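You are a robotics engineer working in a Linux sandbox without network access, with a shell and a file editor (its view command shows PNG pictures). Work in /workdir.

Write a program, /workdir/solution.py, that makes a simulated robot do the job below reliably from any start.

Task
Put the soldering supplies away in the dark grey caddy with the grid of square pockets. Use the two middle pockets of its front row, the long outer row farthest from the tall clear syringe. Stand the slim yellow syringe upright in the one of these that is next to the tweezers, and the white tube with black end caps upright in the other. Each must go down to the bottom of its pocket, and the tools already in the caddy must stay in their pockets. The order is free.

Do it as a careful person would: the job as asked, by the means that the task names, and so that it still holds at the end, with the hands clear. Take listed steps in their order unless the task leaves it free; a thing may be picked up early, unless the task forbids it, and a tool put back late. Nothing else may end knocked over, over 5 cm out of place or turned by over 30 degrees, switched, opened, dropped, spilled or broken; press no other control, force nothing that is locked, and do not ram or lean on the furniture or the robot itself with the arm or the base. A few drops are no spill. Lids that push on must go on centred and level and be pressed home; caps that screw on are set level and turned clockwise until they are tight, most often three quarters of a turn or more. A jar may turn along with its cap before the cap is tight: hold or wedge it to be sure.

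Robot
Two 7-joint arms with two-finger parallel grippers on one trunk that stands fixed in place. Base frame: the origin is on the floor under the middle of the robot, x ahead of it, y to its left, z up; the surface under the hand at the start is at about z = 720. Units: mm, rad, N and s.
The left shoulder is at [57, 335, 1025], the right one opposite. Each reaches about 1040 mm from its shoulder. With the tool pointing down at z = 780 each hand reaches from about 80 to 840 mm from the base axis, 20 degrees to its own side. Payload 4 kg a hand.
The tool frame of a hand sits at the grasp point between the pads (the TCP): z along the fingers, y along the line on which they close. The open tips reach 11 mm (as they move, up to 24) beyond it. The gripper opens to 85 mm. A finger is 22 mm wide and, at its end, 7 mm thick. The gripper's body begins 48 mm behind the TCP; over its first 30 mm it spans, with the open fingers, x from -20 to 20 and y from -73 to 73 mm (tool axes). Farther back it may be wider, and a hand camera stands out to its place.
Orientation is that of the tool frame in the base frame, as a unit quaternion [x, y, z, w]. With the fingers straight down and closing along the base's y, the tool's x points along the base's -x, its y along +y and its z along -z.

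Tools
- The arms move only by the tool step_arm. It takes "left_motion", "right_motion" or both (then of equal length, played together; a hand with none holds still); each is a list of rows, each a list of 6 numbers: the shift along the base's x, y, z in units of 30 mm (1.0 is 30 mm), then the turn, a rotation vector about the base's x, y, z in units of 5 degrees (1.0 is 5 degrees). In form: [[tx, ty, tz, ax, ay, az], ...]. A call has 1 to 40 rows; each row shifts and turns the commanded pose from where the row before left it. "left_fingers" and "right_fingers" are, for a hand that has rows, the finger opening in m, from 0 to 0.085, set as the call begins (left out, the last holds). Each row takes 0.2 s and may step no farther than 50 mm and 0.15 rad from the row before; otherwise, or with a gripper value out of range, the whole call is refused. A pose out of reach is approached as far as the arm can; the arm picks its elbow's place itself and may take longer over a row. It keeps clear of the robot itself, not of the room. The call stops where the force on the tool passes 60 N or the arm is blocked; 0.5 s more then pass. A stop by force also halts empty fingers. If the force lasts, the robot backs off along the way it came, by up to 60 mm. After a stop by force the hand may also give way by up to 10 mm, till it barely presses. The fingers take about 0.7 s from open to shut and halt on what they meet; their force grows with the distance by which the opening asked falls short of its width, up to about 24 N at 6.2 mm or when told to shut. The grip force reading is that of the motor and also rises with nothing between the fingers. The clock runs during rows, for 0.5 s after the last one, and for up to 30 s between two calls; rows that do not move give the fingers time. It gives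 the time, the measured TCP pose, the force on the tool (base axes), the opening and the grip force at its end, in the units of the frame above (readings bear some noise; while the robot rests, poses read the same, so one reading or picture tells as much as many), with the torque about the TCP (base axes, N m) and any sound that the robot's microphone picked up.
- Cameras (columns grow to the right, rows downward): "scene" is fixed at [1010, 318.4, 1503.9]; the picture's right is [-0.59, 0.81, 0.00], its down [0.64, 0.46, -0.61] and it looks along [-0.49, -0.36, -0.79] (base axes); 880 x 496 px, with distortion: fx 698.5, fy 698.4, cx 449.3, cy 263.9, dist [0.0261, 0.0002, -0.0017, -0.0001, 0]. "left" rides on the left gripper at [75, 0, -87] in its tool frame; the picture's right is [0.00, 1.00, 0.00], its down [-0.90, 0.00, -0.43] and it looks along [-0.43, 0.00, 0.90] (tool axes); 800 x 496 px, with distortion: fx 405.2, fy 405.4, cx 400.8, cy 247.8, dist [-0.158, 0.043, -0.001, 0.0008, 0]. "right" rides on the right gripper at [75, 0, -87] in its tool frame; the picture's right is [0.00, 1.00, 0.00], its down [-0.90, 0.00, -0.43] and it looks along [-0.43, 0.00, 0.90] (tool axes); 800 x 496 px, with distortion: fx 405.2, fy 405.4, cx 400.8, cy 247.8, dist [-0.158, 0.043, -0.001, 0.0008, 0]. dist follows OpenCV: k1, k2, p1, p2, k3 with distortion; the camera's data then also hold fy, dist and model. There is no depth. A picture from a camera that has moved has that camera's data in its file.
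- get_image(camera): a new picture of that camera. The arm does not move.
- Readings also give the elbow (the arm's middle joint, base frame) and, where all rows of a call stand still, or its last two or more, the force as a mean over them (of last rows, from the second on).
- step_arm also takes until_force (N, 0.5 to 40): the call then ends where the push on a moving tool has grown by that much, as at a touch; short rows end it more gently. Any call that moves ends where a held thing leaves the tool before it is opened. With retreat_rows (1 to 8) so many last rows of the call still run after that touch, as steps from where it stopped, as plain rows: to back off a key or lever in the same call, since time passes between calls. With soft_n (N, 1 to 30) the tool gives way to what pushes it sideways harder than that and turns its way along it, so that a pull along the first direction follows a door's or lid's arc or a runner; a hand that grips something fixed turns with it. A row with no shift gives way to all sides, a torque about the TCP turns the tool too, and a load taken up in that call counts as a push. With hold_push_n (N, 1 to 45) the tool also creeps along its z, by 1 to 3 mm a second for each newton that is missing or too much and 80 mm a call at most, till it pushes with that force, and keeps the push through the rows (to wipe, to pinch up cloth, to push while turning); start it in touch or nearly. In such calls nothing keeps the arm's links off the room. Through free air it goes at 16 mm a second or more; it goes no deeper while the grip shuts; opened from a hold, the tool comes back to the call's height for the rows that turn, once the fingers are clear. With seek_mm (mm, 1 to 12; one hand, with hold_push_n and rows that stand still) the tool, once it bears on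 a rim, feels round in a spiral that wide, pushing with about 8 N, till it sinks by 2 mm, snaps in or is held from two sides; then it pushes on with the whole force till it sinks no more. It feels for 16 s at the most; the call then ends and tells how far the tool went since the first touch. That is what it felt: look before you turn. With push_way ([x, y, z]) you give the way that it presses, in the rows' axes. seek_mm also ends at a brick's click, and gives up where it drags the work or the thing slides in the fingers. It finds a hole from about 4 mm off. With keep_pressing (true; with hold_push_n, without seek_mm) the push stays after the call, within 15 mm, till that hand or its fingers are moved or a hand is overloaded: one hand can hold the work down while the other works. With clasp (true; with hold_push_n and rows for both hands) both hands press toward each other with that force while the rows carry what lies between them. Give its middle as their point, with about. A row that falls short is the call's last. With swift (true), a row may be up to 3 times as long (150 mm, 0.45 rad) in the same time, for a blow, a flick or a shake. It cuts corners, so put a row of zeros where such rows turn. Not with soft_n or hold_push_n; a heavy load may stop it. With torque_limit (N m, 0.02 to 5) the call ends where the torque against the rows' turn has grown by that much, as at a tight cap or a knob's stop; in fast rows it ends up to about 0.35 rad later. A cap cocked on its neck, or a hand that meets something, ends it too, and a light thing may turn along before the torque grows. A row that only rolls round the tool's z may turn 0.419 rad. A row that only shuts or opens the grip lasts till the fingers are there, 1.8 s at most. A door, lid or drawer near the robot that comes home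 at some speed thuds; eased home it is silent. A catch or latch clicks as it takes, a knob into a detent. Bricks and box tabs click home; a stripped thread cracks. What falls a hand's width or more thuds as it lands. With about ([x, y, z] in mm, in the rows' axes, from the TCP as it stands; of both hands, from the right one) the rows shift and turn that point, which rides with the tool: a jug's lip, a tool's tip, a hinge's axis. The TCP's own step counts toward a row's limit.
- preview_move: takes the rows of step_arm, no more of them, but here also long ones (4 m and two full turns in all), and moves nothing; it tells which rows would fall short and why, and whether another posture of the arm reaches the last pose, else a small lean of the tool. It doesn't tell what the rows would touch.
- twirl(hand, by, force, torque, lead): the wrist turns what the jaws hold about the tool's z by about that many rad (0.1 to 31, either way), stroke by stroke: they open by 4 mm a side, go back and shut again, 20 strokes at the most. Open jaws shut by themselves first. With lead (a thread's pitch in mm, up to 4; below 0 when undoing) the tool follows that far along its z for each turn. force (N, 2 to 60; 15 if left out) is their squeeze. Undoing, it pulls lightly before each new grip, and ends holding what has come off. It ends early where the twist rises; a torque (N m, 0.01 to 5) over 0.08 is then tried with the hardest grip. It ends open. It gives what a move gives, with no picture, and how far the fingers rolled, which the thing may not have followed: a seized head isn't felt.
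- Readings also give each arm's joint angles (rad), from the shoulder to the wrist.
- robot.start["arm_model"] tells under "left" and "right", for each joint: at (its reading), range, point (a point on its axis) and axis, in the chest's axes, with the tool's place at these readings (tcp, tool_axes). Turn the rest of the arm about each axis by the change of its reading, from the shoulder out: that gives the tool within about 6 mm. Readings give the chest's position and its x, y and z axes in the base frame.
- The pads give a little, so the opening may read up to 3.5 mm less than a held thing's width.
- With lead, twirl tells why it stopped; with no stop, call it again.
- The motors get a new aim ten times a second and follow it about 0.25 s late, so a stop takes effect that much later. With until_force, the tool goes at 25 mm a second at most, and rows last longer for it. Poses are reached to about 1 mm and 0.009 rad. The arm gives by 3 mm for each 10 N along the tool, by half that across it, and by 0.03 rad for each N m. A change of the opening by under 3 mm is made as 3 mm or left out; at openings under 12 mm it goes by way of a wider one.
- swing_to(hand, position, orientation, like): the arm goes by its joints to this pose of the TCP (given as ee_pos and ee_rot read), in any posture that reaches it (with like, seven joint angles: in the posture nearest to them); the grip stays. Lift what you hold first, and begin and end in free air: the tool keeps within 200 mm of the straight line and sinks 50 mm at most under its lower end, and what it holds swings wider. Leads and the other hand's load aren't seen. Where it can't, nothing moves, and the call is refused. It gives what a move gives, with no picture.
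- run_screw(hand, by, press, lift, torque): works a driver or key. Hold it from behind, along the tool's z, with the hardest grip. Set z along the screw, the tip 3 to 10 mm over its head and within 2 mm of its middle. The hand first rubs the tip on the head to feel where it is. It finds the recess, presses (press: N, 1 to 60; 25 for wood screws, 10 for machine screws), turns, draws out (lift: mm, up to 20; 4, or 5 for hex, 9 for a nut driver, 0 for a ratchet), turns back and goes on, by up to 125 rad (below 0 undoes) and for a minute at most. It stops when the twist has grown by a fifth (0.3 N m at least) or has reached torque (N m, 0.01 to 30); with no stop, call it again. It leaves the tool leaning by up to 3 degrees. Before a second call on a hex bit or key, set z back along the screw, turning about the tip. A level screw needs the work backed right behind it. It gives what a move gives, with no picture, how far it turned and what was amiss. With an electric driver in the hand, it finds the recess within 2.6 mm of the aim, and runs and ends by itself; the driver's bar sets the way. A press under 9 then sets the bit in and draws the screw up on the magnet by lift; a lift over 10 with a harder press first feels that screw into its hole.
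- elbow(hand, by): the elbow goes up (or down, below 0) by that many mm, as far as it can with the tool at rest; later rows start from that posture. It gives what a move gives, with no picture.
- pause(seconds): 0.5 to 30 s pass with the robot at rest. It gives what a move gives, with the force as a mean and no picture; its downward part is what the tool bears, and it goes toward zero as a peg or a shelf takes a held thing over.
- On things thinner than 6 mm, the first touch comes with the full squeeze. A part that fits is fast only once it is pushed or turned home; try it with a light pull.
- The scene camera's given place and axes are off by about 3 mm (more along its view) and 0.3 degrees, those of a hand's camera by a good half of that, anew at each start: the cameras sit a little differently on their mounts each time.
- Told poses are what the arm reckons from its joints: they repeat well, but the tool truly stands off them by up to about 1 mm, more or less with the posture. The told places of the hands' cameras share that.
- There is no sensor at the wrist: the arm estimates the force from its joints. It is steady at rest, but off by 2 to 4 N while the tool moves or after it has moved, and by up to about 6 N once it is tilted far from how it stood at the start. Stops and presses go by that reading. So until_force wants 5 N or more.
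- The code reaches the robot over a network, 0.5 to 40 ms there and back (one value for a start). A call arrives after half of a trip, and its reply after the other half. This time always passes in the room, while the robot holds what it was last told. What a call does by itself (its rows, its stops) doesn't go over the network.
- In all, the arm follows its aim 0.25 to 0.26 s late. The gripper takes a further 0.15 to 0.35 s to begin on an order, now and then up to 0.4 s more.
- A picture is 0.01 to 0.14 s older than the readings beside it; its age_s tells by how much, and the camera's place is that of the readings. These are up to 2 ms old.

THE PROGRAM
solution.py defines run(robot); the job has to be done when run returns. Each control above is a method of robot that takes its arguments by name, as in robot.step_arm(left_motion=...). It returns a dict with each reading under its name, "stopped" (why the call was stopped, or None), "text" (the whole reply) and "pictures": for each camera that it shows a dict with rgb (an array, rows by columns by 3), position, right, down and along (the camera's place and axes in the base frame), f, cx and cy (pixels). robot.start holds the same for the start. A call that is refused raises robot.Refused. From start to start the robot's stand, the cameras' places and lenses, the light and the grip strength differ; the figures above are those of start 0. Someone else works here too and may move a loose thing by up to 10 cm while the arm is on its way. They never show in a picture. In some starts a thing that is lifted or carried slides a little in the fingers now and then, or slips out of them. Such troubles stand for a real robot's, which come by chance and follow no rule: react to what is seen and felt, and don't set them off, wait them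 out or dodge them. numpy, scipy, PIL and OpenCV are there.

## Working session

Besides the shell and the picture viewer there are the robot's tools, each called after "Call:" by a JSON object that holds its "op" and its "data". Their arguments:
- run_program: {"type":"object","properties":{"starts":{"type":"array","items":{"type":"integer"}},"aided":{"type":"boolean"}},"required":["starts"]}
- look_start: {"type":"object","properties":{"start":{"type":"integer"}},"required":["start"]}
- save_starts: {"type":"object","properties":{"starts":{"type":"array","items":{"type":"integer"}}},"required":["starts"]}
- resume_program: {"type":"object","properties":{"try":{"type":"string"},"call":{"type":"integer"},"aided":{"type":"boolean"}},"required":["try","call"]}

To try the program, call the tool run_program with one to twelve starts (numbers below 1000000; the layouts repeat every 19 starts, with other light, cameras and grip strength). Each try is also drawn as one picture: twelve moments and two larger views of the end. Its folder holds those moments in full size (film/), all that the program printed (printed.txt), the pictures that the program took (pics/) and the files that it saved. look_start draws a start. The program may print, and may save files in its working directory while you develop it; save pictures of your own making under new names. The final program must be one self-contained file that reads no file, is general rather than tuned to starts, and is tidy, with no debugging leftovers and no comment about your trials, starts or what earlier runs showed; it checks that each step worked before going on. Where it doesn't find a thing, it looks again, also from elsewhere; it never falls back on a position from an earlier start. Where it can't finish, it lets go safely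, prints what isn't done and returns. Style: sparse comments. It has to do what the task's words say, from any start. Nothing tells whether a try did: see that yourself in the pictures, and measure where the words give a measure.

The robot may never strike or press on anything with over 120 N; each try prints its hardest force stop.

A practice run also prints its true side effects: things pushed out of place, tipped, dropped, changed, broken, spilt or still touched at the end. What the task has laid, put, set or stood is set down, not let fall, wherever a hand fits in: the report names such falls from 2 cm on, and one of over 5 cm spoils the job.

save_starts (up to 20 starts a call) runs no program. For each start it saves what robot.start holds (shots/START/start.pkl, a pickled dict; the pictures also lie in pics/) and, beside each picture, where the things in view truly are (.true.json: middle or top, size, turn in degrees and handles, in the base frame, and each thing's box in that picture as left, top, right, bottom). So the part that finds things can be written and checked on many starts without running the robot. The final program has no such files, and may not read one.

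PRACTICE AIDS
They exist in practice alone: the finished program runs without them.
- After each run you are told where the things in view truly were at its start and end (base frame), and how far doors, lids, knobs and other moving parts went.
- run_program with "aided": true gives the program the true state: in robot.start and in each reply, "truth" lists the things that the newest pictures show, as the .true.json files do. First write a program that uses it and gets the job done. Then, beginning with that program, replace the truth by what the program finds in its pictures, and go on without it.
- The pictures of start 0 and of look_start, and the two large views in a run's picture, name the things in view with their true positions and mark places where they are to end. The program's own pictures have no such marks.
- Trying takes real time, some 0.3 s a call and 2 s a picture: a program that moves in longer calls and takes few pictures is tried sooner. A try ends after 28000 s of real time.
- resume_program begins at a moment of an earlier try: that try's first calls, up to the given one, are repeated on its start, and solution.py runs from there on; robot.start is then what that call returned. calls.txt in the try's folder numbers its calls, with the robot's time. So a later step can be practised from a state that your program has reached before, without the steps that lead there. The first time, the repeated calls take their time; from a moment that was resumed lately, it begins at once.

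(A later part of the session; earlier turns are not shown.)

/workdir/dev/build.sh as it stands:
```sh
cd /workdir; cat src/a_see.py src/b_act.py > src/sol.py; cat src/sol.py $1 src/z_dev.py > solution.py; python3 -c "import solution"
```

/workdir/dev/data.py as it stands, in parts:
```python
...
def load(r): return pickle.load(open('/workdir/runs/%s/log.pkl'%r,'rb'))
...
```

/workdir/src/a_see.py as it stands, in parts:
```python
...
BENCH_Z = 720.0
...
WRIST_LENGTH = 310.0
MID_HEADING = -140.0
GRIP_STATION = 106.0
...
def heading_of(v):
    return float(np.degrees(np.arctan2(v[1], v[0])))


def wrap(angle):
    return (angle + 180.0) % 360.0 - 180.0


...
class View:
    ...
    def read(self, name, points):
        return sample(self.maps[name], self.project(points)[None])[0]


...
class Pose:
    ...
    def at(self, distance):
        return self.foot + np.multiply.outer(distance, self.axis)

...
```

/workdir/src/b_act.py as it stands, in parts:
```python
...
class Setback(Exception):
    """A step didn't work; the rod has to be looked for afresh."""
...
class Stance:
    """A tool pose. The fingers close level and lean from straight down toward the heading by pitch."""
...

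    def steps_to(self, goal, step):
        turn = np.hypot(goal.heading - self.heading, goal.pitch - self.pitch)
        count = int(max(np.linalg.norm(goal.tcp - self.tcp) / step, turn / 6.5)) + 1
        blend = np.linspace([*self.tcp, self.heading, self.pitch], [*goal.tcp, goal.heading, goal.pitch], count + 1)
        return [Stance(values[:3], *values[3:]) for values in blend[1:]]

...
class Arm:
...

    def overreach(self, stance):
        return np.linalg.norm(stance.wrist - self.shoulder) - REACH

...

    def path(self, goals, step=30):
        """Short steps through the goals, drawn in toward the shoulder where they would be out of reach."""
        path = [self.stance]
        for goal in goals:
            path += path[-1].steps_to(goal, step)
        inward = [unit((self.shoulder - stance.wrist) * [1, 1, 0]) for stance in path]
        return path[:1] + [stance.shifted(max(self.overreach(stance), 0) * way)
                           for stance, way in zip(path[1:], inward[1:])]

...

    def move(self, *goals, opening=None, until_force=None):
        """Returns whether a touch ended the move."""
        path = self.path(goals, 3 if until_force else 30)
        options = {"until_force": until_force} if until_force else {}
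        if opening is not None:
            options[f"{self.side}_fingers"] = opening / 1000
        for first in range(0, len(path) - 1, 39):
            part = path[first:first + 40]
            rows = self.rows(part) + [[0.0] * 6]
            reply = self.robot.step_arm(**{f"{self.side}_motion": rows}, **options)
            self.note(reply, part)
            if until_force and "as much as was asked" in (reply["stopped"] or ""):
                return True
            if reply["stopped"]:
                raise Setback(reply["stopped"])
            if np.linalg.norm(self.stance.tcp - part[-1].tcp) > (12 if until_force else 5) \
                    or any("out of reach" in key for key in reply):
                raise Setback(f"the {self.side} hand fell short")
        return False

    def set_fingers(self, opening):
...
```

```bash
cd /workdir && head -c 7000 runs/012_start20/trace.txt
```

```text
2.0 l n7 [479.7, 380.3, 999.8] h0 p-0 w85.2 f[0, 1, -1]  
4.6 r n10 [599.7, 40.5, 955.2] h0 p35 w85.2 f[2, 1, 2]  
   pic 0 right 
      find_caddy (([768.1, 47.1, 721.4], -0.1), [0.92, 0.59, 0.58, 0.24])
      tweezer_side (1, {-1: np.float32(0.01128566), 1: np.float32(0.17359489)})
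6.8 r n7 [650.3, -20.5, 954.6] h-0 p-0 w20.4 f[-1, -1, 2]  
   pic 1 right 
      find_lying (([609.3, 198.7, 727.5], -90.1, 90.2), [(1.0, 1.0), (0.63, 1.0), (0.61, 1.0)])
11.2 r n17 [609.2, 93.0, 856.2] h-90 p-45 w36.4 f[-2, -2, 0]  
   pic 2 right 
      find_lying (([606.5, 199.9, 728.3], -90.0, 90.3), [(1.0, 1.0), (0.59, 1.0)])
12.7 r n4 [608.4, 92.5, 780.4] h-90 p-45 w36.4 f[-2, -4, 0]  S[681, 187, 727, 10, 90] 
   pic 3 right 
      find_lying (([658.1, 260.3, 728.5], -79.8, 90.5), [(1.0, 1.0), (0.71, 1.0), (0.61, 1.0)])
14.5 r n4 [608.6, 92.2, 850.3] h-90 p-45 w36.4 f[0, -2, 0]  
19.0 r n19 [481.4, -379.4, 999.2] h-0 p-0 w36.4 f[-1, -1, -1]  
21.6 l n14 [598.3, 283.6, 905.5] h-51 p10 w36.4 f[-1, -1, 0]  ['left hand out of reach, approached as far as the arm can']
yellow syringe: the left hand fell short
23.0 l n2 [598.2, 283.6, 905.6] h-51 p10 w25.6 f[-1, -1, 0]  
23.9 l n2 [598.2, 283.6, 905.5] h-51 p10 w25.6 f[-1, -1, 0]  
26.4 l n10 [480.0, 380.0, 1000.5] h-0 p-0 w25.6 f[1, 0, 0]  
30.2 r n16 [600.1, 41.7, 955.4] h0 p35 w85.2 f[1, -1, 1]  
   pic 4 right 
      find_caddy (([768.1, 47.3, 721.8], -0.1), [0.91, 0.6, 0.57, 0.37])
31.6 r n3 [602.6, 47.1, 912.4] h-0 p45 w85.2 f[1, -1, 3]  
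   pic 5 right 
      find_caddy (([767.7, 48.2, 721.5], -0.1), [0.9, 0.59, 0.58, 0.27])
      find_standing (None, [0.1, -10.1, 0.0, -0.0, 0.2], 0.05)
      find_standing (None, [0.6, 5.9, 0.7, 0.9, -0.8], 0.46)
34.2 r n8 [650.6, -20.5, 955.2] h0 p-0 w20.0 f[-2, -2, 1]  
   pic 6 right 
      find_lying (([667.0, 260.4, 727.1], -80.0, 90.0), [(1.0, 1.0), (0.68, 1.0), (0.65, 1.0)])
38.3 r n15 [479.6, -379.6, 999.9] h0 p0 w20.0 f[-2, -1, -1]  
40.9 l n14 [601.9, 284.5, 905.1] h-50 p10 w36.4 f[-1, 1, -1]  ['left hand out of reach, approached as far as the arm can']
yellow syringe: the left hand fell short
42.2 l n2 [602.1, 285.5, 906.0] h-50 p10 w25.6 f[-1, 0, -1]  
43.1 l n2 [602.1, 285.6, 906.1] h-50 p9 w25.6 f[0, 0, -1]  
45.5 l n9 [479.4, 379.2, 999.9] h-0 p0 w25.6 f[0, 0, 0]  
49.2 r n16 [598.8, 40.4, 954.5] h-0 p35 w85.2 f[2, 0, 2]  
   pic 7 right 
      find_caddy (([768.2, 46.8, 721.6], -0.1), [0.92, 0.6, 0.58, 0.37])
50.6 r n3 [603.8, 47.3, 911.5] h0 p45 w85.2 f[0, -1, 2]  
   pic 8 right 
      find_caddy (([768.1, 47.0, 721.4], -0.1), [0.88, 0.59, 0.57, 0.22])
      find_standing (None, [3.8, -10.3, 1.4, 0.6, -0.2], 0.08)
      find_standing (None, [0.6, 6.1, 0.7, 0.9, -0.5], 0.46)
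53.2 r n8 [649.6, -20.7, 955.7] h-0 p-0 w19.6 f[0, -2, 2]  
   pic 9 right 
      find_lying (([667.4, 260.4, 726.9], -80.1, 89.9), [(1.0, 1.0), (0.63, 1.0), (0.62, 1.0)])
57.2 r n15 [480.6, -380.1, 1000.2] h0 p0 w19.6 f[-1, 0, 0]  
59.8 l n14 [602.6, 285.1, 905.4] h-51 p9 w36.4 f[0, -1, -1]  ['left hand out of reach, approached as far as the arm can']
yellow syringe: the left hand fell short
61.1 l n2 [602.6, 285.2, 905.6] h-51 p9 w25.6 f[0, -1, -1]  
62.1 l n2 [602.6, 285.2, 905.6] h-51 p9 w25.6 f[-1, -1, -1]  
64.4 l n9 [479.3, 380.6, 1000.1] h0 p0 w25.6 f[1, -2, 0]  
68.2 r n16 [600.8, 40.3, 954.8] h0 p35 w85.2 f[1, -1, 2]  
   pic 10 right 
      find_caddy (([768.2, 47.0, 721.0], 0.2), [0.91, 0.6, 0.57, 0.37])
69.5 r n3 [602.8, 46.1, 911.2] h0 p45 w85.2 f[-1, 0, 1]  
   pic 11 right 
      find_caddy (([767.6, 47.4, 721.0], -0.1), [0.88, 0.58, 0.57, 0.33])
      find_standing (None, [0.1, -10.4, 0.0, 0.0, -0.3], 0.06)
      find_standing (None, [0.6, 5.7, 0.6, 0.8, -0.9], 0.44)
72.1 r n8 [650.2, -19.7, 955.5] h0 p0 w20.4 f[-1, -1, 0]  
   pic 12 right 
      find_lying (([667.3, 260.8, 726.9], -80.1, 90.0), [(1.0, 1.0), (0.66, 1.0), (0.63, 1.0)])
76.2 r n15 [478.6, -379.8, 1000.6] h0 p0 w20.4 f[0, -1, 2]  
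78.9 l n14 [603.6, 285.1, 905.3] h-51 p10 w36.4 f[0, -1, 0]  ['left hand out of reach, approached as far as the arm can']
yellow syringe: the left hand fell short
80.4 l n2 [602.7, 285.8, 905.5] h-51 p9 w25.6 f[-1, 0, 0]  
81.4 l n2 [602.7, 285.8, 905.5] h-51 p9 w25.6 f[-1, 0, 0]  
83.7 l n9 [480.1, 380.2, 1000.4] h0 p0 w25.6 f[1, -1, -1]  
87.4 r n16 [600.4, 40.7, 954.8] h-0 p35 w85.2 f[2, 0, 2]  
   pic 13 right 
      find_caddy (([768.1, 47.1, 721.1], -0.1), [0.92, 0.59, 0.58, 0.36])
88.8 r n3 [603.0, 47.2, 911.5] h0 p45 w85.2 f[2, 2, 2]  
   pic 14 right 
      find_caddy (([767.5, 47.5, 721.4], -0.1), [0.88, 0.58, 0.57, 0.26])
      find_standing (None, [2.6, 17.2, 1.8, 0.8, -0.3], 0.11)
      find_standing (None, [0.5, 6.0, 0.7, 0.9, -0.6], 0.45)
91.5 r n8 [649.8, -20.2, 955.7] h-0 p-0 w20.0 f[-1, -1, 0]  
   pic 15 right 
      find_lying (([667.1, 261.0, 727.1], -80.0, 90.0), [(1.0, 1.0), (0.83, 1.0), (0.66, 1.0)])
95.5 r n15 [480.3, -379.6, 999.8] h0 p0 w20.0 f[-1, 0, 1]  
98.1 l n14 [602.6, 285.6, 905.2] h-51 p9 w36.4 f[0, -1, 0]  ['left hand out of reach, approached as far as the arm can']
yellow syringe: the left hand fell short
99.5 l n2 [602.6, 285.6, 905.2] h-51 p9 w26.4 f[0, -1, 0]  
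100.4 l n2 [602.5, 285.6, 905.2] h-51 p9 w26.4 f[0, -1, 0]  
102.7 l n9 [479.8, 380.3, 1001.0] h-0 p0 w26.4 f[0, -1, -1]  
106.5 r n16 [600.7, 40.5, 954.7] h-0 p35 w85.2 f[-1, 1, 2]  
   pic 16 right 
      find_caddy (([767.9, 47.4, 721.6], -0.1), [0.94, 0.6, 0.36, 0.29])
107.8 r n3 [602.9, 47.7, 912.0] h-0 p45 w85.2 f[0, 2, 0]  
   pic 17 right 
      find_caddy (([767.7, 47.6, 720.5], -0.1), [0.88, 0.58, 0.57, 0.34])
      find_standing (None, [0.0, -10.3, -0.0, 0.0, -0.0], 0.07)
      find_standing (None, [-4.8, 6.0, -4.8, -2.9, -0.9], 0.54)
110.4 r n8 [650.4, -20.7, 954.0] h0 p0 w19.6 f[-2, 0, 0]  
   pic 18 right 
      find_lying (([667.2, 260.5, 727.1], -80.0, 90.0), [(1.0, 1.0), (0.67, 1.0), (0.63, 1.0)])
114.5 r n15 [478.9, -380.0, 1000.3] h-0 p0 w19.6 f[-1, 0, 1]  
117.1 l n14 [602.3, 284.6, 904.8] h-51 p10 w36.4 f[-1, -1, 0]  ['left hand out of reach, approached as far as the arm can']
yellow syringe: the left hand fell short
118.5 l n2 [602.2, 285.0, 904.8] h-51 p10 w26.4 f[-1, -1, -1]  
119.4 l n2 [602.3, 285.1, 904.8] h-51 p10 w26.4 f[-3, -1, -1]  
121.7 l n9 [480.2, 381.0, 1000.1] h-0 p-0 w26.4 f[0, -1, 0]  
125.4 r n16 [600.6, 40.0, 955.8] h-0 p35 w84.8 f[1, -1, 1]  
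   pic 19 right 
      find_caddy (([768.3, 47.5, 722.1], -0.2), [0.93, 0.6, 0.21, 0.2])
126.8 r n3 [603.7, 47.6, 912.0] h0 p45 w84.8 f[1, 0, 0]  
   pic 20 right 
      find_caddy (([767.8, 47.4, 721.3], -0.1), [0.89, 0.88, 0.58, 0.34])
      find_standing (None, [3.9, -10.2, 1.5, 0.6, 0.2], 0.08)
      find_standing (None, [2.0, 6.0, 2.2, 1.8, -0.6], 0.44)
129.4 r n8 [649.1, -20.1, 955.0] h0 p0 w19.6 f[0, -1, 1]  
   pic 21 right 
      find_lying (([667.7, 260.1, 727.0], -80.0, 90.0), [(1.0, 1.0), (0.67, 1.0), (0.66, 1.0)])
133.5 r n15 [480.2, -379.8, 999.1] h0 p0 w19.6 f[-1, -2, 1]  
136.1 l n14 [602.5, 283.8, 906.0] h-51 p
```

```bash
cd /workdir && cat dev/kin.py && python3 -c "
import pickle
s=pickle.load(open('shots/0/start.pkl','rb'))
import pprint
pprint.pprint(s['arm_model'],width=200)
for i in range(19):
    s=pickle.load(open(f'shots/{i}/start.pkl','rb'))
    print(i,s['left_joint angles'],s['right_joint angles'],s['left_ee_pos'],s['right_ee_pos'])
" ; ls runs/012_start20; head -c 1500 runs/012_start20/calls.txt
```

```text
import numpy as np
from scipy.spatial.transform import Rotation as Rot
UP=np.array([0,0,1.])
def unit(v):
    v=np.asarray(v,float); return v/np.linalg.norm(v)
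def tool_axes(heading,pitch):
    """heading: azimuth of -x_tool (0 default); pitch: tool z leans to heading"""
    h=np.array([np.cos(heading),np.sin(heading),0])
    z=np.sin(pitch)*h-np.cos(pitch)*UP
    x=-np.cos(pitch)*h-np.sin(pitch)*UP
    return np.column_stack([x,np.cross(z,x),z])
class Kin:
    def __init__(s,start,side):
        m=start['arm_model'][side]
        C=np.array(start['chest axes']).T; c=np.array(start['chest position'])
        s.at=np.array(m['at']); s.lo,s.hi=np.array(m['range']).T
        s.pts=np.array(m['point'])@C.T+c
        s.ax=np.array([unit(a) for a in np.array(m['axis'])@C.T])
        s.tcp=C@m['tcp']+c; s.R=C@np.array(m['tool_axes']).T
    def fk(s,q):
        R=np.eye(3);t=np.zeros(3);P=[];A=[]
        for p,a,Q in zip(s.pts,s.ax,Rot.from_rotvec(s.ax*(q-s.at)[:,None]).as_matrix()):
            P.append(R@p+t);A.append(R@a)
            t=t+R@(p-Q@p);R=R@Q
        return R@s.tcp+t,R@s.R,np.array(P),np.array(A)
    def ik(s,p,R,q,it=60):
        q=np.array(q,float)
        for i in range(it):
            pp,RR,P,A=s.fk(q)
            e=np.r_[(p-pp)/300,Rot.from_matrix(R@RR.T).as_rotvec()]
            if np.linalg.norm(e)<1e-3: return q
            J=np.vstack([np.cross(A,pp-P).T/300,A.T])
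            dq=J.T@np.linalg.solve(J@J.T+1e-3*np.eye(6),e)
            q=np.clip(q+dq*min(1,0.4/np.abs(dq).max()),s.lo+.03,s.hi-.03)
        return None
{'left': {'at': [-0.52657, 0.85364, -1.30289, 1.37427, 0.81402, 1.50168, 2.42077],
          'axis': [[0.0, 0.0, -1.0], [-0.5026, 0.8645, 0.0], [0.6515, 0.3788, 0.6573], [0.4149, 0.5475, -0.7268], [0.7501, -0.6579, -0.0674], [0.6593, 0.7519, -0.0019], [0.0, -0.0025, -1.0]],
          'point': [[60.0, 330.0, -128.4], [57.3, 334.6, 0.0], [191.2, 419.8, 138.3], [325.6, 496.0, 281.2], [479.3, 355.4, 271.8], [558.6, 285.6, 264.6], [558.5, 285.1, 97.2]],
          'range': [[-3.05433, 3.05433], [-2.19911, 2.19911], [-3.05433, 3.05433], [0.03491, 2.53073], [-3.05433, 3.05433], [-2.04204, 2.04204], [-3.05433, 3.05433]],
          'slides': [False, False, False, False, False, False, False],
          'tcp': [558.5, 284.7, -44.9],
          'tool_axes': [[-1.0, -0.0009, 0.0], [-0.0009, 1.0, -0.0025], [0.0, -0.0025, -1.0]]},
 'right': {'at': [-0.30247, 0.78121, -0.95347, 1.31947, 0.62937, 1.35036, 2.50158],
           'axis': [[0.0, 0.0, 1.0], [0.2979, 0.9546, 0.0], [-0.6722, 0.2098, -0.71], [-0.3802, 0.725, 0.5742], [-0.7824, -0.5832, 0.2183], [-0.5977, 0.8017, -0.0002], [-0.0005, -0.0001, 1.0]],
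           'point': [[60.0, -330.0, -128.4], [58.4, -335.1, 0.0], [197.9, -385.4, 149.4], [336.9, -424.9, 302.4], [497.6, -298.7, 260.6], [580.4, -236.8, 237.4], [580.3, -236.6, 70.0]],
           'range': [[-3.05433, 3.05433], [-2.19911, 2.19911], [-3.05433, 3.05433], [0.03491, 2.53073], [-3.05433, 3.05433], [-2.04204, 2.04204], [-3.05433, 3.05433]],
           'slides': [False, False, False, False, False, False, False],
           'tcp': [580.4, -236.6, -72.1],
           'tool_axes': [[-1.0, -0.0006, -0.0005], [-0.0006, 1.0, 0.0001], [0.0005, 0.0001, -1.0]]}}
0 [-0.527, 0.853, -1.302, 1.374, 0.813, 1.501, 2.421] [-0.302, 0.782, -0.953, 1.319, 0.63, 1.351, 2.501] [558.6, 284.6, 979.9] [580.1, -236.7, 952.8]
1 [-0.515, 0.466, -1.031, 1.527, 0.405, 1.379, 2.592] [-0.093, 0.613, -0.726, 1.492, 0.424, 1.196, 2.442] [476.9, 262.1, 1036.2] [518.0, -165.2, 949.5]
2 [-0.274, 0.379, -0.637, 1.566, 0.232, 1.272, 2.744] [-0.394, 0.812, -1.073, 1.368, 0.71, 1.368, 2.463] [480.4, 254.7, 1017.3] [571.9, -256.3, 950.0]
3 [-0.295, 0.372, -0.663, 1.539, 0.234, 1.309, 2.745] [-0.237, 0.761, -0.85, 1.299, 0.562, 1.323, 2.532] [479.0, 256.6, 1029.4] [584.9, -225.6, 950.1]
4 [-0.321, 0.527, -0.848, 1.592, 0.414, 1.211, 2.532] [-0.082, 0.616, -0.731, 1.471, 0.426, 1.215, 2.435] [493.5, 228.2, 974.0] [519.3, -160.0, 954.1]
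5 [-0.429, 0.576, -1.038, 1.585, 0.513, 1.278, 2.452] [-0.244, 0.541, -0.873, 1.443, 0.417, 1.349, 2.494] [490.4, 234.5, 983.4] [506.2, -198.8, 1011.8]
6 [-0.387, 0.688, -1.211, 1.47, 0.646, 1.424, 2.304] [0.023, 0.562, -0.625, 1.323, 0.326, 1.358, 2.499] [504.2, 202.4, 1002.3] [523.8, -142.9, 1008.3]
7 [-0.311, 0.798, -0.972, 1.33, 0.651, 1.344, 2.485] [-0.328, 0.492, -0.904, 1.449, 0.387, 1.386, 2.552] [580.8, 236.5, 946.2] [495.8, -223.0, 1033.3]
8 [-0.113, 0.478, -0.656, 1.391, 0.291, 1.367, 2.595] [-0.25, 0.569, -0.874, 1.499, 0.447, 1.281, 2.464] [509.0, 191.8, 1029.5] [506.1, -198.8, 985.2]
9 [-0.456, 0.707, -1.19, 1.422, 0.653, 1.445, 2.416] [0.14, 0.398, -0.569, 1.436, 0.215, 1.37, 2.424] [527.0, 245.1, 1003.6] [447.1, -107.1, 1042.6]
10 [-0.182, 0.813, -0.831, 1.206, 0.581, 1.356, 2.539] [-0.286, 0.513, -0.836, 1.52, 0.387, 1.281, 2.541] [606.5, 213.2, 943.8] [497.9, -218.1, 996.7]
11 [-0.527, 0.503, -1.051, 1.604, 0.454, 1.3, 2.548] [-0.154, 0.543, -0.789, 1.4, 0.384, 1.354, 2.499] [475.8, 263.1, 1005.2] [512.7, -180.1, 1013.1]
12 [-0.346, 0.588, -1.044, 1.459, 0.51, 1.386, 2.426] [-0.148, 0.552, -0.792, 1.4, 0.393, 1.351, 2.489] [501.9, 207.9, 1013.4] [513.5, -178.0, 1010.0]
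13 [-0.241, 0.415, -0.663, 1.529, 0.262, 1.288, 2.688] [-0.37, 0.48, -0.937, 1.449, 0.387, 1.405, 2.566] [488.6, 237.7, 1015.5] [491.5, -231.3, 1041.9]
14 [-0.117, 0.517, -0.744, 1.335, 0.346, 1.419, 2.531] [-0.113, 0.541, -0.782, 1.309, 0.374, 1.436, 2.496] [513.5, 177.0, 1038.0] [517.1, -168.4, 1039.1]
15 [-0.286, 0.396, -0.661, 1.585, 0.253, 1.246, 2.723] [-0.23, 0.52, -0.801, 1.487, 0.38, 1.295, 2.532] [481.0, 254.4, 1006.5] [502.9, -205.4, 999.3]
16 [-0.176, 0.508, -0.728, 1.48, 0.344, 1.285, 2.557] [-0.171, 0.716, -0.799, 1.403, 0.52, 1.239, 2.468] [505.0, 199.8, 998.2] [556.7, -192.8, 936.9]
17 [-0.25, 0.374, -0.618, 1.527, 0.22, 1.312, 2.749] [-0.304, 0.501, -0.869, 1.482, 0.386, 1.337, 2.548] [482.0, 250.7, 1029.2] [497.0, -219.6, 1016.1]
18 [-0.274, 0.415, -0.677, 1.574, 0.269, 1.248, 2.693] [-0.457, 0.661, -1.035, 1.56, 0.588, 1.26, 2.473] [484.5, 246.7, 1003.7] [516.4, -259.3, 958.1]
calls.txt
film
film.png
log.pkl
pics
printed.txt
solution.py
trace.txt
1 2.0 s step_arm
2 4.6 s step_arm
3 4.7 s get_image
4 6.8 s step_arm
5 6.9 s get_image
6 11.2 s step_arm
7 11.2 s get_image
8 12.7 s step_arm
9 12.7 s get_image
10 14.5 s step_arm
11 19.0 s step_arm
12 21.6 s step_arm
13 23.0 s step_arm
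14 23.9 s step_arm
15 26.4 s step_arm
16 30.2 s step_arm
17 30.2 s get_image
18 31.6 s step_arm
19 31.6 s get_image
20 34.2 s step_arm
21 34.3 s get_image
22 38.3 s step_arm
23 40.9 s step_arm
24 42.2 s step_arm
25 43.1 s step_arm
26 45.5 s step_arm
27 49.2 s step_arm
28 49.2 s get_image
29 50.6 s step_arm
30 50.6 s get_image
31 53.2 s step_arm
32 53.2 s get_image
33 57.2 s step_arm
34 59.8 s step_arm
35 61.1 s step_arm
36 62.1 s step_arm
37 64.4 s step_arm
38 68.2 s step_arm
39 68.2 s get_image
40 69.5 s step_arm
41 69.5 s get_image
42 72.1 s step_arm
43 72.2 s get_image
44 76.2 s step_arm
45 78.9 s step_arm
46 80.4 s step_arm
47 81.4 s step_arm
48 83.7 s step_arm
49 87.4 s step_arm
50 87.5 s get_image
51 88.8 s step_arm
52 88.8 s get_image
53 91.5 s step_arm
54 91.5 s get_image
55 95.5 s step_arm
56 98.1 s step_arm
57 99.5 s step_arm
58 100.4 s step_arm
59 102.7 s step_arm
60 106.5 s step_arm
61 106.5 s get_image
62 107.8 s step_arm
63 107.8 s get_image
64 110.4 s step_arm
65 110.4 s get_image
66 114.5 s step_arm
67 117.1 s step_arm
68 118.5 s step_arm
69 119.4 s step_arm
70 121.7 s step_arm
71 125.4 s step_arm
72 125.5 s get_image
73 126.8 s step_arm
74 126.8 s get_image
75 129.4 s step_arm
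76 129.4 s get_image
77 133.5 s step_arm
78 136.1 
```

```bash
cd /workdir && cut -c1-170 runs/012_start15/trace.txt | grep -v "^   pic [0-9]* [a-z]* $" | head -90; cat dev/summ.py
```

```text
1.8 l n6 [479.7, 380.1, 1000.4] h0 p0 w85.1 f[-1, 1, 0]  G[835, -335, 771, -110, 0] 
4.3 r n10 [599.7, 40.6, 955.2] h0 p35 w85.1 f[-1, 1, 0]  C[770, 50, 770, -90, 0] 
      find_caddy (([768.0, 51.2, 719.1], 0.1), [0.92, 0.59, 0.58, 0.23])
      tweezer_side (1, {-1: np.float32(0.012963006), 1: np.float32(0.16478457)})
6.5 r n7 [650.1, -20.9, 955.3] h-0 p0 w20.4 f[0, 1, 2]  
      find_lying (([606.7, 201.8, 727.0], -89.9, 90.0), [(1.0, 1.0), (0.66, 1.0), (0.63, 1.0)])
10.9 r n17 [607.7, 96.3, 856.5] h-89 p-45 w36.4 f[-2, -1, 1]  
      find_lying (([609.3, 201.9, 728.0], -89.9, 90.2), [(1.0, 1.0), (0.63, 1.0)])
12.3 r n4 [606.5, 96.2, 779.3] h-90 p-45 w36.4 f[-3, -1, 0]  S[552, 79, 727, 170, 90] 
      find_lying (None, [(0.44, 0.39), (0.35, 0.49), (0.35, 0.41)])
14.1 r n4 [606.9, 95.6, 851.2] h-90 p-45 w36.4 f[-2, 0, 0]  
18.0 r n17 [649.3, -19.3, 955.4] h0 p0 w20.4 f[0, 0, 0]  
      find_lying (([561.1, 155.3, 727.2], -99.7, 90.1), [(1.0, 1.0), (0.8, 1.0), (0.66, 1.0)])
22.6 r n18 [544.5, 50.2, 854.7] h-100 p-45 w36.4 f[-1, 0, 1]  
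      find_lying (([564.4, 155.4, 728.2], -99.7, 90.3), [(0.99, 1.0), (0.59, 1.0)])
24.0 r n4 [542.4, 50.8, 779.6] h-100 p-45 w36.4 f[-1, 0, 2]  
      find_lying (([564.3, 154.9, 728.6], -99.7, 90.3), [(1.0, 1.0), (0.56, 1.0)])
28.0 r n20 [546.8, 50.4, 744.2] h-100 p-45 w36.4 f[-2, -2, 2] TOUCH 
28.9 r n2 [547.1, 50.5, 746.3] h-100 p-45 w36.4 f[-2, 0, 0]  
30.3 r n2 [547.1, 50.5, 746.2] h-100 p-45 w13.7 f[-2, 0, 0]  S[552, 79, 727, 169, 90] 
      find_held (([564.3, 154.7, 729.2], -99.5, 90.6), '(([-0.2,  0.3,  0.4, -0.1,  0.2]), (1.0), (1.0))')
31.3 r n2 [547.1, 50.3, 774.5] h-100 p-45 w13.7 f[-2, 0, 0]  S[552, 79, 755, 170, 90] 
36.2 r n22 [618.2, 69.7, 910.7] h-0 p45 w13.7 f[-2, 1, 0]  S[638, 70, 882, -173, 1] 
      find_held (([635.5, 71.1, 805.4], -51.5, 0.6), '(([-0.2,  0.2,  0.8, -0.1, -0.2]), (0.94), (0.94))')
      find_caddy (([768.0, 50.8, 719.1], 0.1), [0.92, 0.58, 0.57, 0.21])
38.3 r n4 [703.5, 67.5, 910.9] h0 p46 w13.7 f[-2, 1, 0]  S[723, 67, 883, -173, 1] 
      find_held (([721.0, 67.7, 805.9], 59.9, 0.4), '(([-0.3, -0. ,  0.4, -0.1, -0.1]), (0.9), (0.9))')
      find_caddy (([768.0, 50.9, 719.2], -0.0), [0.93, 0.6, 0.58, 0.32])
45.9 r n34 [703.7, 68.7, 827.9] h0 p46 w13.7 f[-1, 0, 1] TOUCH S[723, 69, 800, -173, 0] 
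47.2 r n2 [703.8, 67.7, 828.2] h0 p46 w20.4 f[-1, 0, 0]  S[723, 68, 800, -173, 0] 
48.5 r n4 [622.8, 67.8, 852.8] h0 p46 w20.4 f[-2, 0, 1]  
50.4 r n4 [603.9, 51.2, 908.8] h0 p45 w85.1 f[-2, 1, 0]  
      find_caddy (([767.9, 50.9, 719.1], 0.0), [0.87, 0.56, 0.55, 0.26])
      find_standing (([715.2, 68.6, 724.4], -86.5, 0.4), [-6.0, -1.0, 1.4, 0.0, -0.4], 1.0)
      find_standing (None, [1.9, 5.9, 2.0, 1.8, -0.6], 0.44)
53.0 r n8 [649.9, -20.2, 955.2] h-0 p0 w19.9 f[0, 0, 1]  
      find_lying (([670.1, -160.4, 730.4], -37.5, 89.0), [(0.99, 1.0), (0.71, 1.0), (0.64, 1.0)])
56.1 r n9 [718.4, -198.5, 853.9] h-37 p-0 w44.0 f[0, 1, 1]  
      find_lying (([671.1, -159.2, 731.2], -37.4, 89.1), [(1.0, 1.0), (0.72, 1.0)])
57.5 r n4 [719.1, -197.2, 778.7] h-37 p-0 w44.0 f[0, 1, 1]  
      find_lying (([670.7, -159.0, 732.1], -37.3, 88.8), [(0.87, 1.0), (0.78, 1.0), (0.7, 1.0)])
61.8 r n19 [720.1, -196.0, 742.1] h-37 p0 w44.0 f[-1, 1, 2] TOUCH 
62.8 r n2 [720.0, -196.0, 744.1] h-37 p0 w44.0 f[-1, 1, 0]  
64.5 r n2 [720.2, -196.7, 744.3] h-37 p0 w21.6 f[0, 0, 0]  
65.4 r n2 [720.0, -196.5, 772.5] h-37 p0 w21.6 f[-1, 1, 0]  T[721, -198, 761, 52, 92] 
68.4 r n11 [617.5, -129.2, 772.0] h-100 p0 w21.6 f[-1, 1, 0]  T[617, -131, 761, -10, 92] 
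71.4 r n16 [617.8, -129.1, 744.1] h-100 p0 w21.6 f[-1, 1, 0] TOUCH T[618, -131, 733, -10, 92] 
72.7 r n2 [617.9, -129.1, 744.1] h-100 p0 w33.9 f[0, 2, 0]  T[618, -131, 731, -10, 90] 
74.2 r n5 [618.4, -128.9, 850.4] h-100 p0 w33.9 f[0, 2, 1]  
76.4 r n8 [610.4, -172.8, 854.8] h-100 p-45 w44.0 f[-1, 1, 0]  
      find_lying (([628.2, -69.0, 732.2], -100.0, 90.4), [(1.0, 1.0), (0.78, 1.0)])
77.8 r n4 [610.5, -172.0, 780.0] h-100 p-45 w44.0 f[-2, 0, 0]  
      find_lying (([628.3, -69.3, 732.4], -99.9, 90.2), [(1.0, 1.0), (0.76, 1.0)])
81.6 r n19 [610.2, -173.8, 743.3] h-100 p-45 w44.5 f[-1, 0, 1] TOUCH 
82.5 r n2 [610.0, -173.6, 745.4] h-100 p-45 w44.0 f[0, 0, 0]  
84.1 r n2 [610.1, -173.6, 745.4] h-100 p-45 w21.6 f[0, 0, 0]  
      find_held (([628.0, -69.7, 732.8], -99.9, 90.3), '(([-0.5,  0.1, -0.2, -0.2,  0. ]), (0.98), (0.98))')
85.1 r n2 [610.3, -174.0, 773.4] h-100 p-45 w21.6 f[-2, -1, -1]  T[618, -131, 759, -10, 90] 
90.0 r n22 [623.0, 36.0, 911.7] h-0 p45 w21.6 f[-2, 1, 0]  T[638, 37, 868, 74, 179] 
      find_held (([635.1, 38.0, 806.2], -45.6, 0.7), '(([ 0.2,  0.5,  1.3, -0.2, -0.1]), (0.93), (0.93))')
      find_caddy (([767.9, 51.0, 719.1], 0.0), [0.82, 0.48, 0.47, 0.45])
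92.2 r n4 [707.8, 34.1, 911.6] h0 p46 w21.6 f[-2, 0, -1]  T[723, 34, 868, 75, 180] 
      find_held (([720.7, 35.1, 806.4], 122.9, 0.2), '(([-0.2, -0.2,  0.2, -0.2,  0.1]), (0.92), (0.92))')
      find_caddy (([767.9, 51.0, 719.4], 0.0), [0.89, 0.54, 0.51, 0.26])
99.8 r n34 [709.0, 34.1, 828.9] h0 p46 w21.6 f[-2, 0, 1] TOUCH T[724, 34, 786, 75, 180] 
101.1 r n2 [709.0, 34.1, 828.8] h0 p46 w28.3 f[-2, 0, 0]  S[723, 68, 800, -173, 1] T[724, 35, 786, 74, 180] 
102.4 r n4 [628.3, 33.8, 854.2] h0 p46 w28.3 f[-2, 1, 0]  S[723, 68, 800, -173, 0] 
103.7 r n4 [603.0, 50.5, 909.2] h-0 p45 w85.1 f[-3, 0, -1]  
      find_caddy (([767.9, 51.0, 719.0], 0.0), [0.79, 0.49, 0.48, 0.22])
      find_standing (([716.1, 68.5, 724.1], -120.5, 0.2), [-5.4, -0.8, 1.1, -0.1, -0.2], 1.0)
      find_standing (([721.4, 36.5, 723.9], -150.8, 0.7), [-1.0, 0.5, 0.9, -0.6, -0.3], 0.96)
done: ['yellow syringe', 'white tube']
import sys,glob,re
for d in sorted(glob.glob('/workdir/runs/%s_start*'%sys.argv[1]),key=lambda d:int(d.split('start')[1])):
    L=open(d+'/trace.txt').read().splitlines()
    last={}
    for l in L:
        for n,v in re.findall(r' ([STCG])(\[[^\]]*\])',l): last[n]=eval(v)
    held=[re.findall(r'\(([01]\.\d+)\)',l) for l in L if 'find_held' in l]
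    o=''
    if 'C' in last: o=' '.join('%s(%d,%d,%d t%d)'%(n,last[n][0]-last['C'][0]+46,last[n][1]-last['C'][1],last[n][2],last[n][4]) for n in 'ST')
    print(d.split('start')[1],o,'pics',sum('pic ' in l for l in L),'held',' '.join(a[1:] if a==b else a[1:]+'>'+b[1:] for a,b in held),[l[:70] for l in L if l[:1].isalpha() and l!="done: ['yellow syringe', 'white tube']"])
```

View /workdir/start0/pics/000_scene.png

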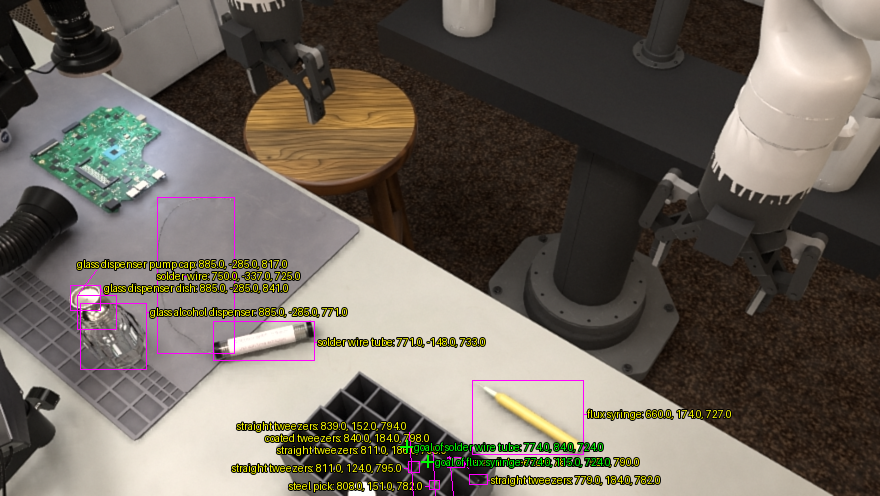

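```bash
cd /workdir && cp src/b_act.py src/b_act_v1.py && python3 - <<'EOF'
import re
s=open('src/b_act.py').read()

s=s.replace('''    def steps_to(self, goal, step):
        turn = np.hypot(goal.heading - self.heading, goal.pitch - self.pitch)
        count = int(max(np.linalg.norm(goal.tcp - self.tcp) / step, turn / 6.5)) + 1
''','''    def steps_to(self, goal, step, turn_step=6.5):
        turn = np.hypot(goal.heading - self.heading, goal.pitch - self.pitch)
        count = int(max(np.linalg.norm(goal.tcp - self.tcp) / step, turn / turn_step)) + 1
''')
s=s.replace('''    def path(self, goals, step=30):''','''    def path(self, goals, *step_sizes):''')
s=s.replace('''path[-1].steps_to(goal, step)''','''path[-1].steps_to(goal, *step_sizes)''')
s=s.replace('''    def move(self, *goals, opening=None, until_force=None):
        """Returns whether a touch ended the move."""
''','''    def can_follow(self, goals):
        rows = self.rows(self.path(goals, 150, 32))
        return "would fall short" not in self.robot.preview_move(**{f"{self.side}_motion": rows})["text"]

    def move(self, *goals, opening=None, until_force=None):
''')
s=s.replace('''                return True
            if reply["stopped"]:''','''                return
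            if reply["stopped"]:''')
s=s.replace('''                raise Setback(f"the {self.side} hand fell short")
        return False
''','''                raise Setback(f"the {self.side} hand fell short")
''')
s=s.replace('''    def overreach(self, stance):''','''    def over_bench(self, pose, station, turn, pitch):
        """The stance over a station of a lying rod with the fingertips just off the bench."""
        height = 2 + 22 * np.cos(np.radians(pitch)) + 11 * abs(np.sin(np.radians(pitch)))
        middle = self.sign * MID_HEADING
        heading = wrap(heading_of(pose.axis) + turn - middle) + middle
        return Stance([*pose.at(station)[:2], BENCH_Z + height], heading, pitch)

    def overreach(self, stance):''')
open('src/b_act.py','w').write(s)
EOF
sed -i 's/^MID_HEADING = -140.0/MID_HEADING = 135.0/' src/a_see.py
grep -rh -A6 "preview" runs/00*/printed.txt | head -40; grep -rl "fall short" runs/00*/*.txt | head
```

```text
runs/003_start3/printed.txt
```

```bash
cd /workdir && cut -c1-420 runs/003_start3/printed.txt | sort | uniq | awk 'NR%3==0' | head -14; python3 - <<'EOF'
import json
for t in json.load(open('shots/0/pics/000_scene.true.json')) if isinstance(json.load(open('shots/0/pics/000_scene.true.json')),list) else json.load(open('shots/0/pics/000_scene.true.json'))['things']:
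    print({k:v for k,v in t.items() if k in('name','centre','size','yaw')})
EOF
```

```text
PREVIEW {'stopped': None, 'text': 'left hand would fall short: row 10 (row 10: joint 4 at its end (1 is at the shoulder); short by 16.0 mm and 0.0 rad; no clear posture reaches the last pose from here; it does with the tool turned by [0.0, -0.262, 0.0] rad about the base axes)', 'left hand would fall short': 'row 10 (row 10: joint 4 at its end (1 is at the shoulder); short by 16.0 mm and 0.0 rad; no clear posture rea
{'stopped': None, 'text': 'right hand would fall short: row 8, 9, 10, 11, 12, 13, 14, 15, 16, 17, 18, 19, 20, 21 (row 8: joint 6, 7 at its end (1 is at the shoulder); short by 6.0 mm and 0.07 rad; another posture of the arm reaches the last pose)', 'right hand would fall short': 'row 8, 9, 10, 11, 12, 13, 14, 15, 16, 17, 18, 19, 20, 21 (row 8: joint 6, 7 at its end (1 is at the shoulder); short by 6.0 mm and 0.07 rad
{'stopped': None, 'time': 6.5, 'left_ee_pos': [739.6, 99.1, 919.7], 'left_ee_rot': [0.0, 0.925, 0.0, 0.381], 'left_contact_force': [1.2, -1.4, -1.4], 'left_moment': [0.09, -0.02, 0.24], 'left_gripper_width': 85.2, 'left_grip_force': 0.2, 'left_joint angles': [0.593, 0.719, 0.215, 1.564, 0.883, 0.25, 1.864], 'left_elbow': [294.0, 179.0, 1341.0], 'right_ee_pos': [584.9, -225.6, 950.0], 'right_ee_rot': [0.003, 1.0, 0.00
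{'name': 'flux syringe', 'centre': [660.0, 174.0, 727.0], 'size': [14.0, 14.0, 152.0], 'yaw': 0.0}
{'name': 'tweezer caddy first pocket', 'size': [28.0, 28.0], 'yaw': -90.0}
{'name': 'solder wire tube', 'centre': [771.0, -148.0, 733.0], 'size': [22.0, 22.0, 123.0], 'yaw': 52.0}
{'name': 'tweezer caddy second pocket', 'size': [28.0, 28.0], 'yaw': -90.0}
{'name': 'ceramic tweezers', 'centre': [781.0, 155.0, 790.0], 'size': [8.0, 8.0, 138.0], 'yaw': -135.0}
{'name': 'solder wire', 'centre': [750.0, -337.0, 725.0]}
{'name': 'straight tweezers', 'centre': [779.0, 184.0, 782.0], 'size': [8.0, 8.0, 121.0], 'yaw': -135.0}
{'name': 'glass dispenser dish', 'centre': [885.0, -285.0, 841.0]}
{'name': 'straight tweezers', 'centre': [811.0, 186.0, 795.0], 'size': [8.0, 8.0, 136.0], 'yaw': -136.0}
{'name': 'glass dispenser pump cap', 'centre': [885.0, -285.0, 817.0], 'size': [37.0, 37.0, 21.0], 'yaw': -110.0}
{'name': 'steel pick', 'centre': [808.0, 151.0, 782.0], 'size': [10.0, 8.0, 109.0], 'yaw': -135.0}
{'name': 'coated tweezers', 'centre': [840.0, 184.0, 798.0], 'size': [8.0, 8.0, 122.0], 'yaw': -136.0}
{'name': 'straight tweezers', 'centre': [811.0, 124.0, 795.0], 'size': [8.0, 8.0, 136.0], 'yaw': -136.0}
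{'name': 'lint-free wipe', 'centre': [856.0, 351.0, 791.0]}
{'name': 'glass alcohol dispenser', 'centre': [885.0, -285.0, 771.0], 'size': [54.0, 60.0, 96.0], 'yaw': -110.0}
{'name': 'straight tweezers', 'centre': [839.0, 152.0, 794.0], 'size': [8.0, 8.0, 112.0], 'yaw': -136.0}
```

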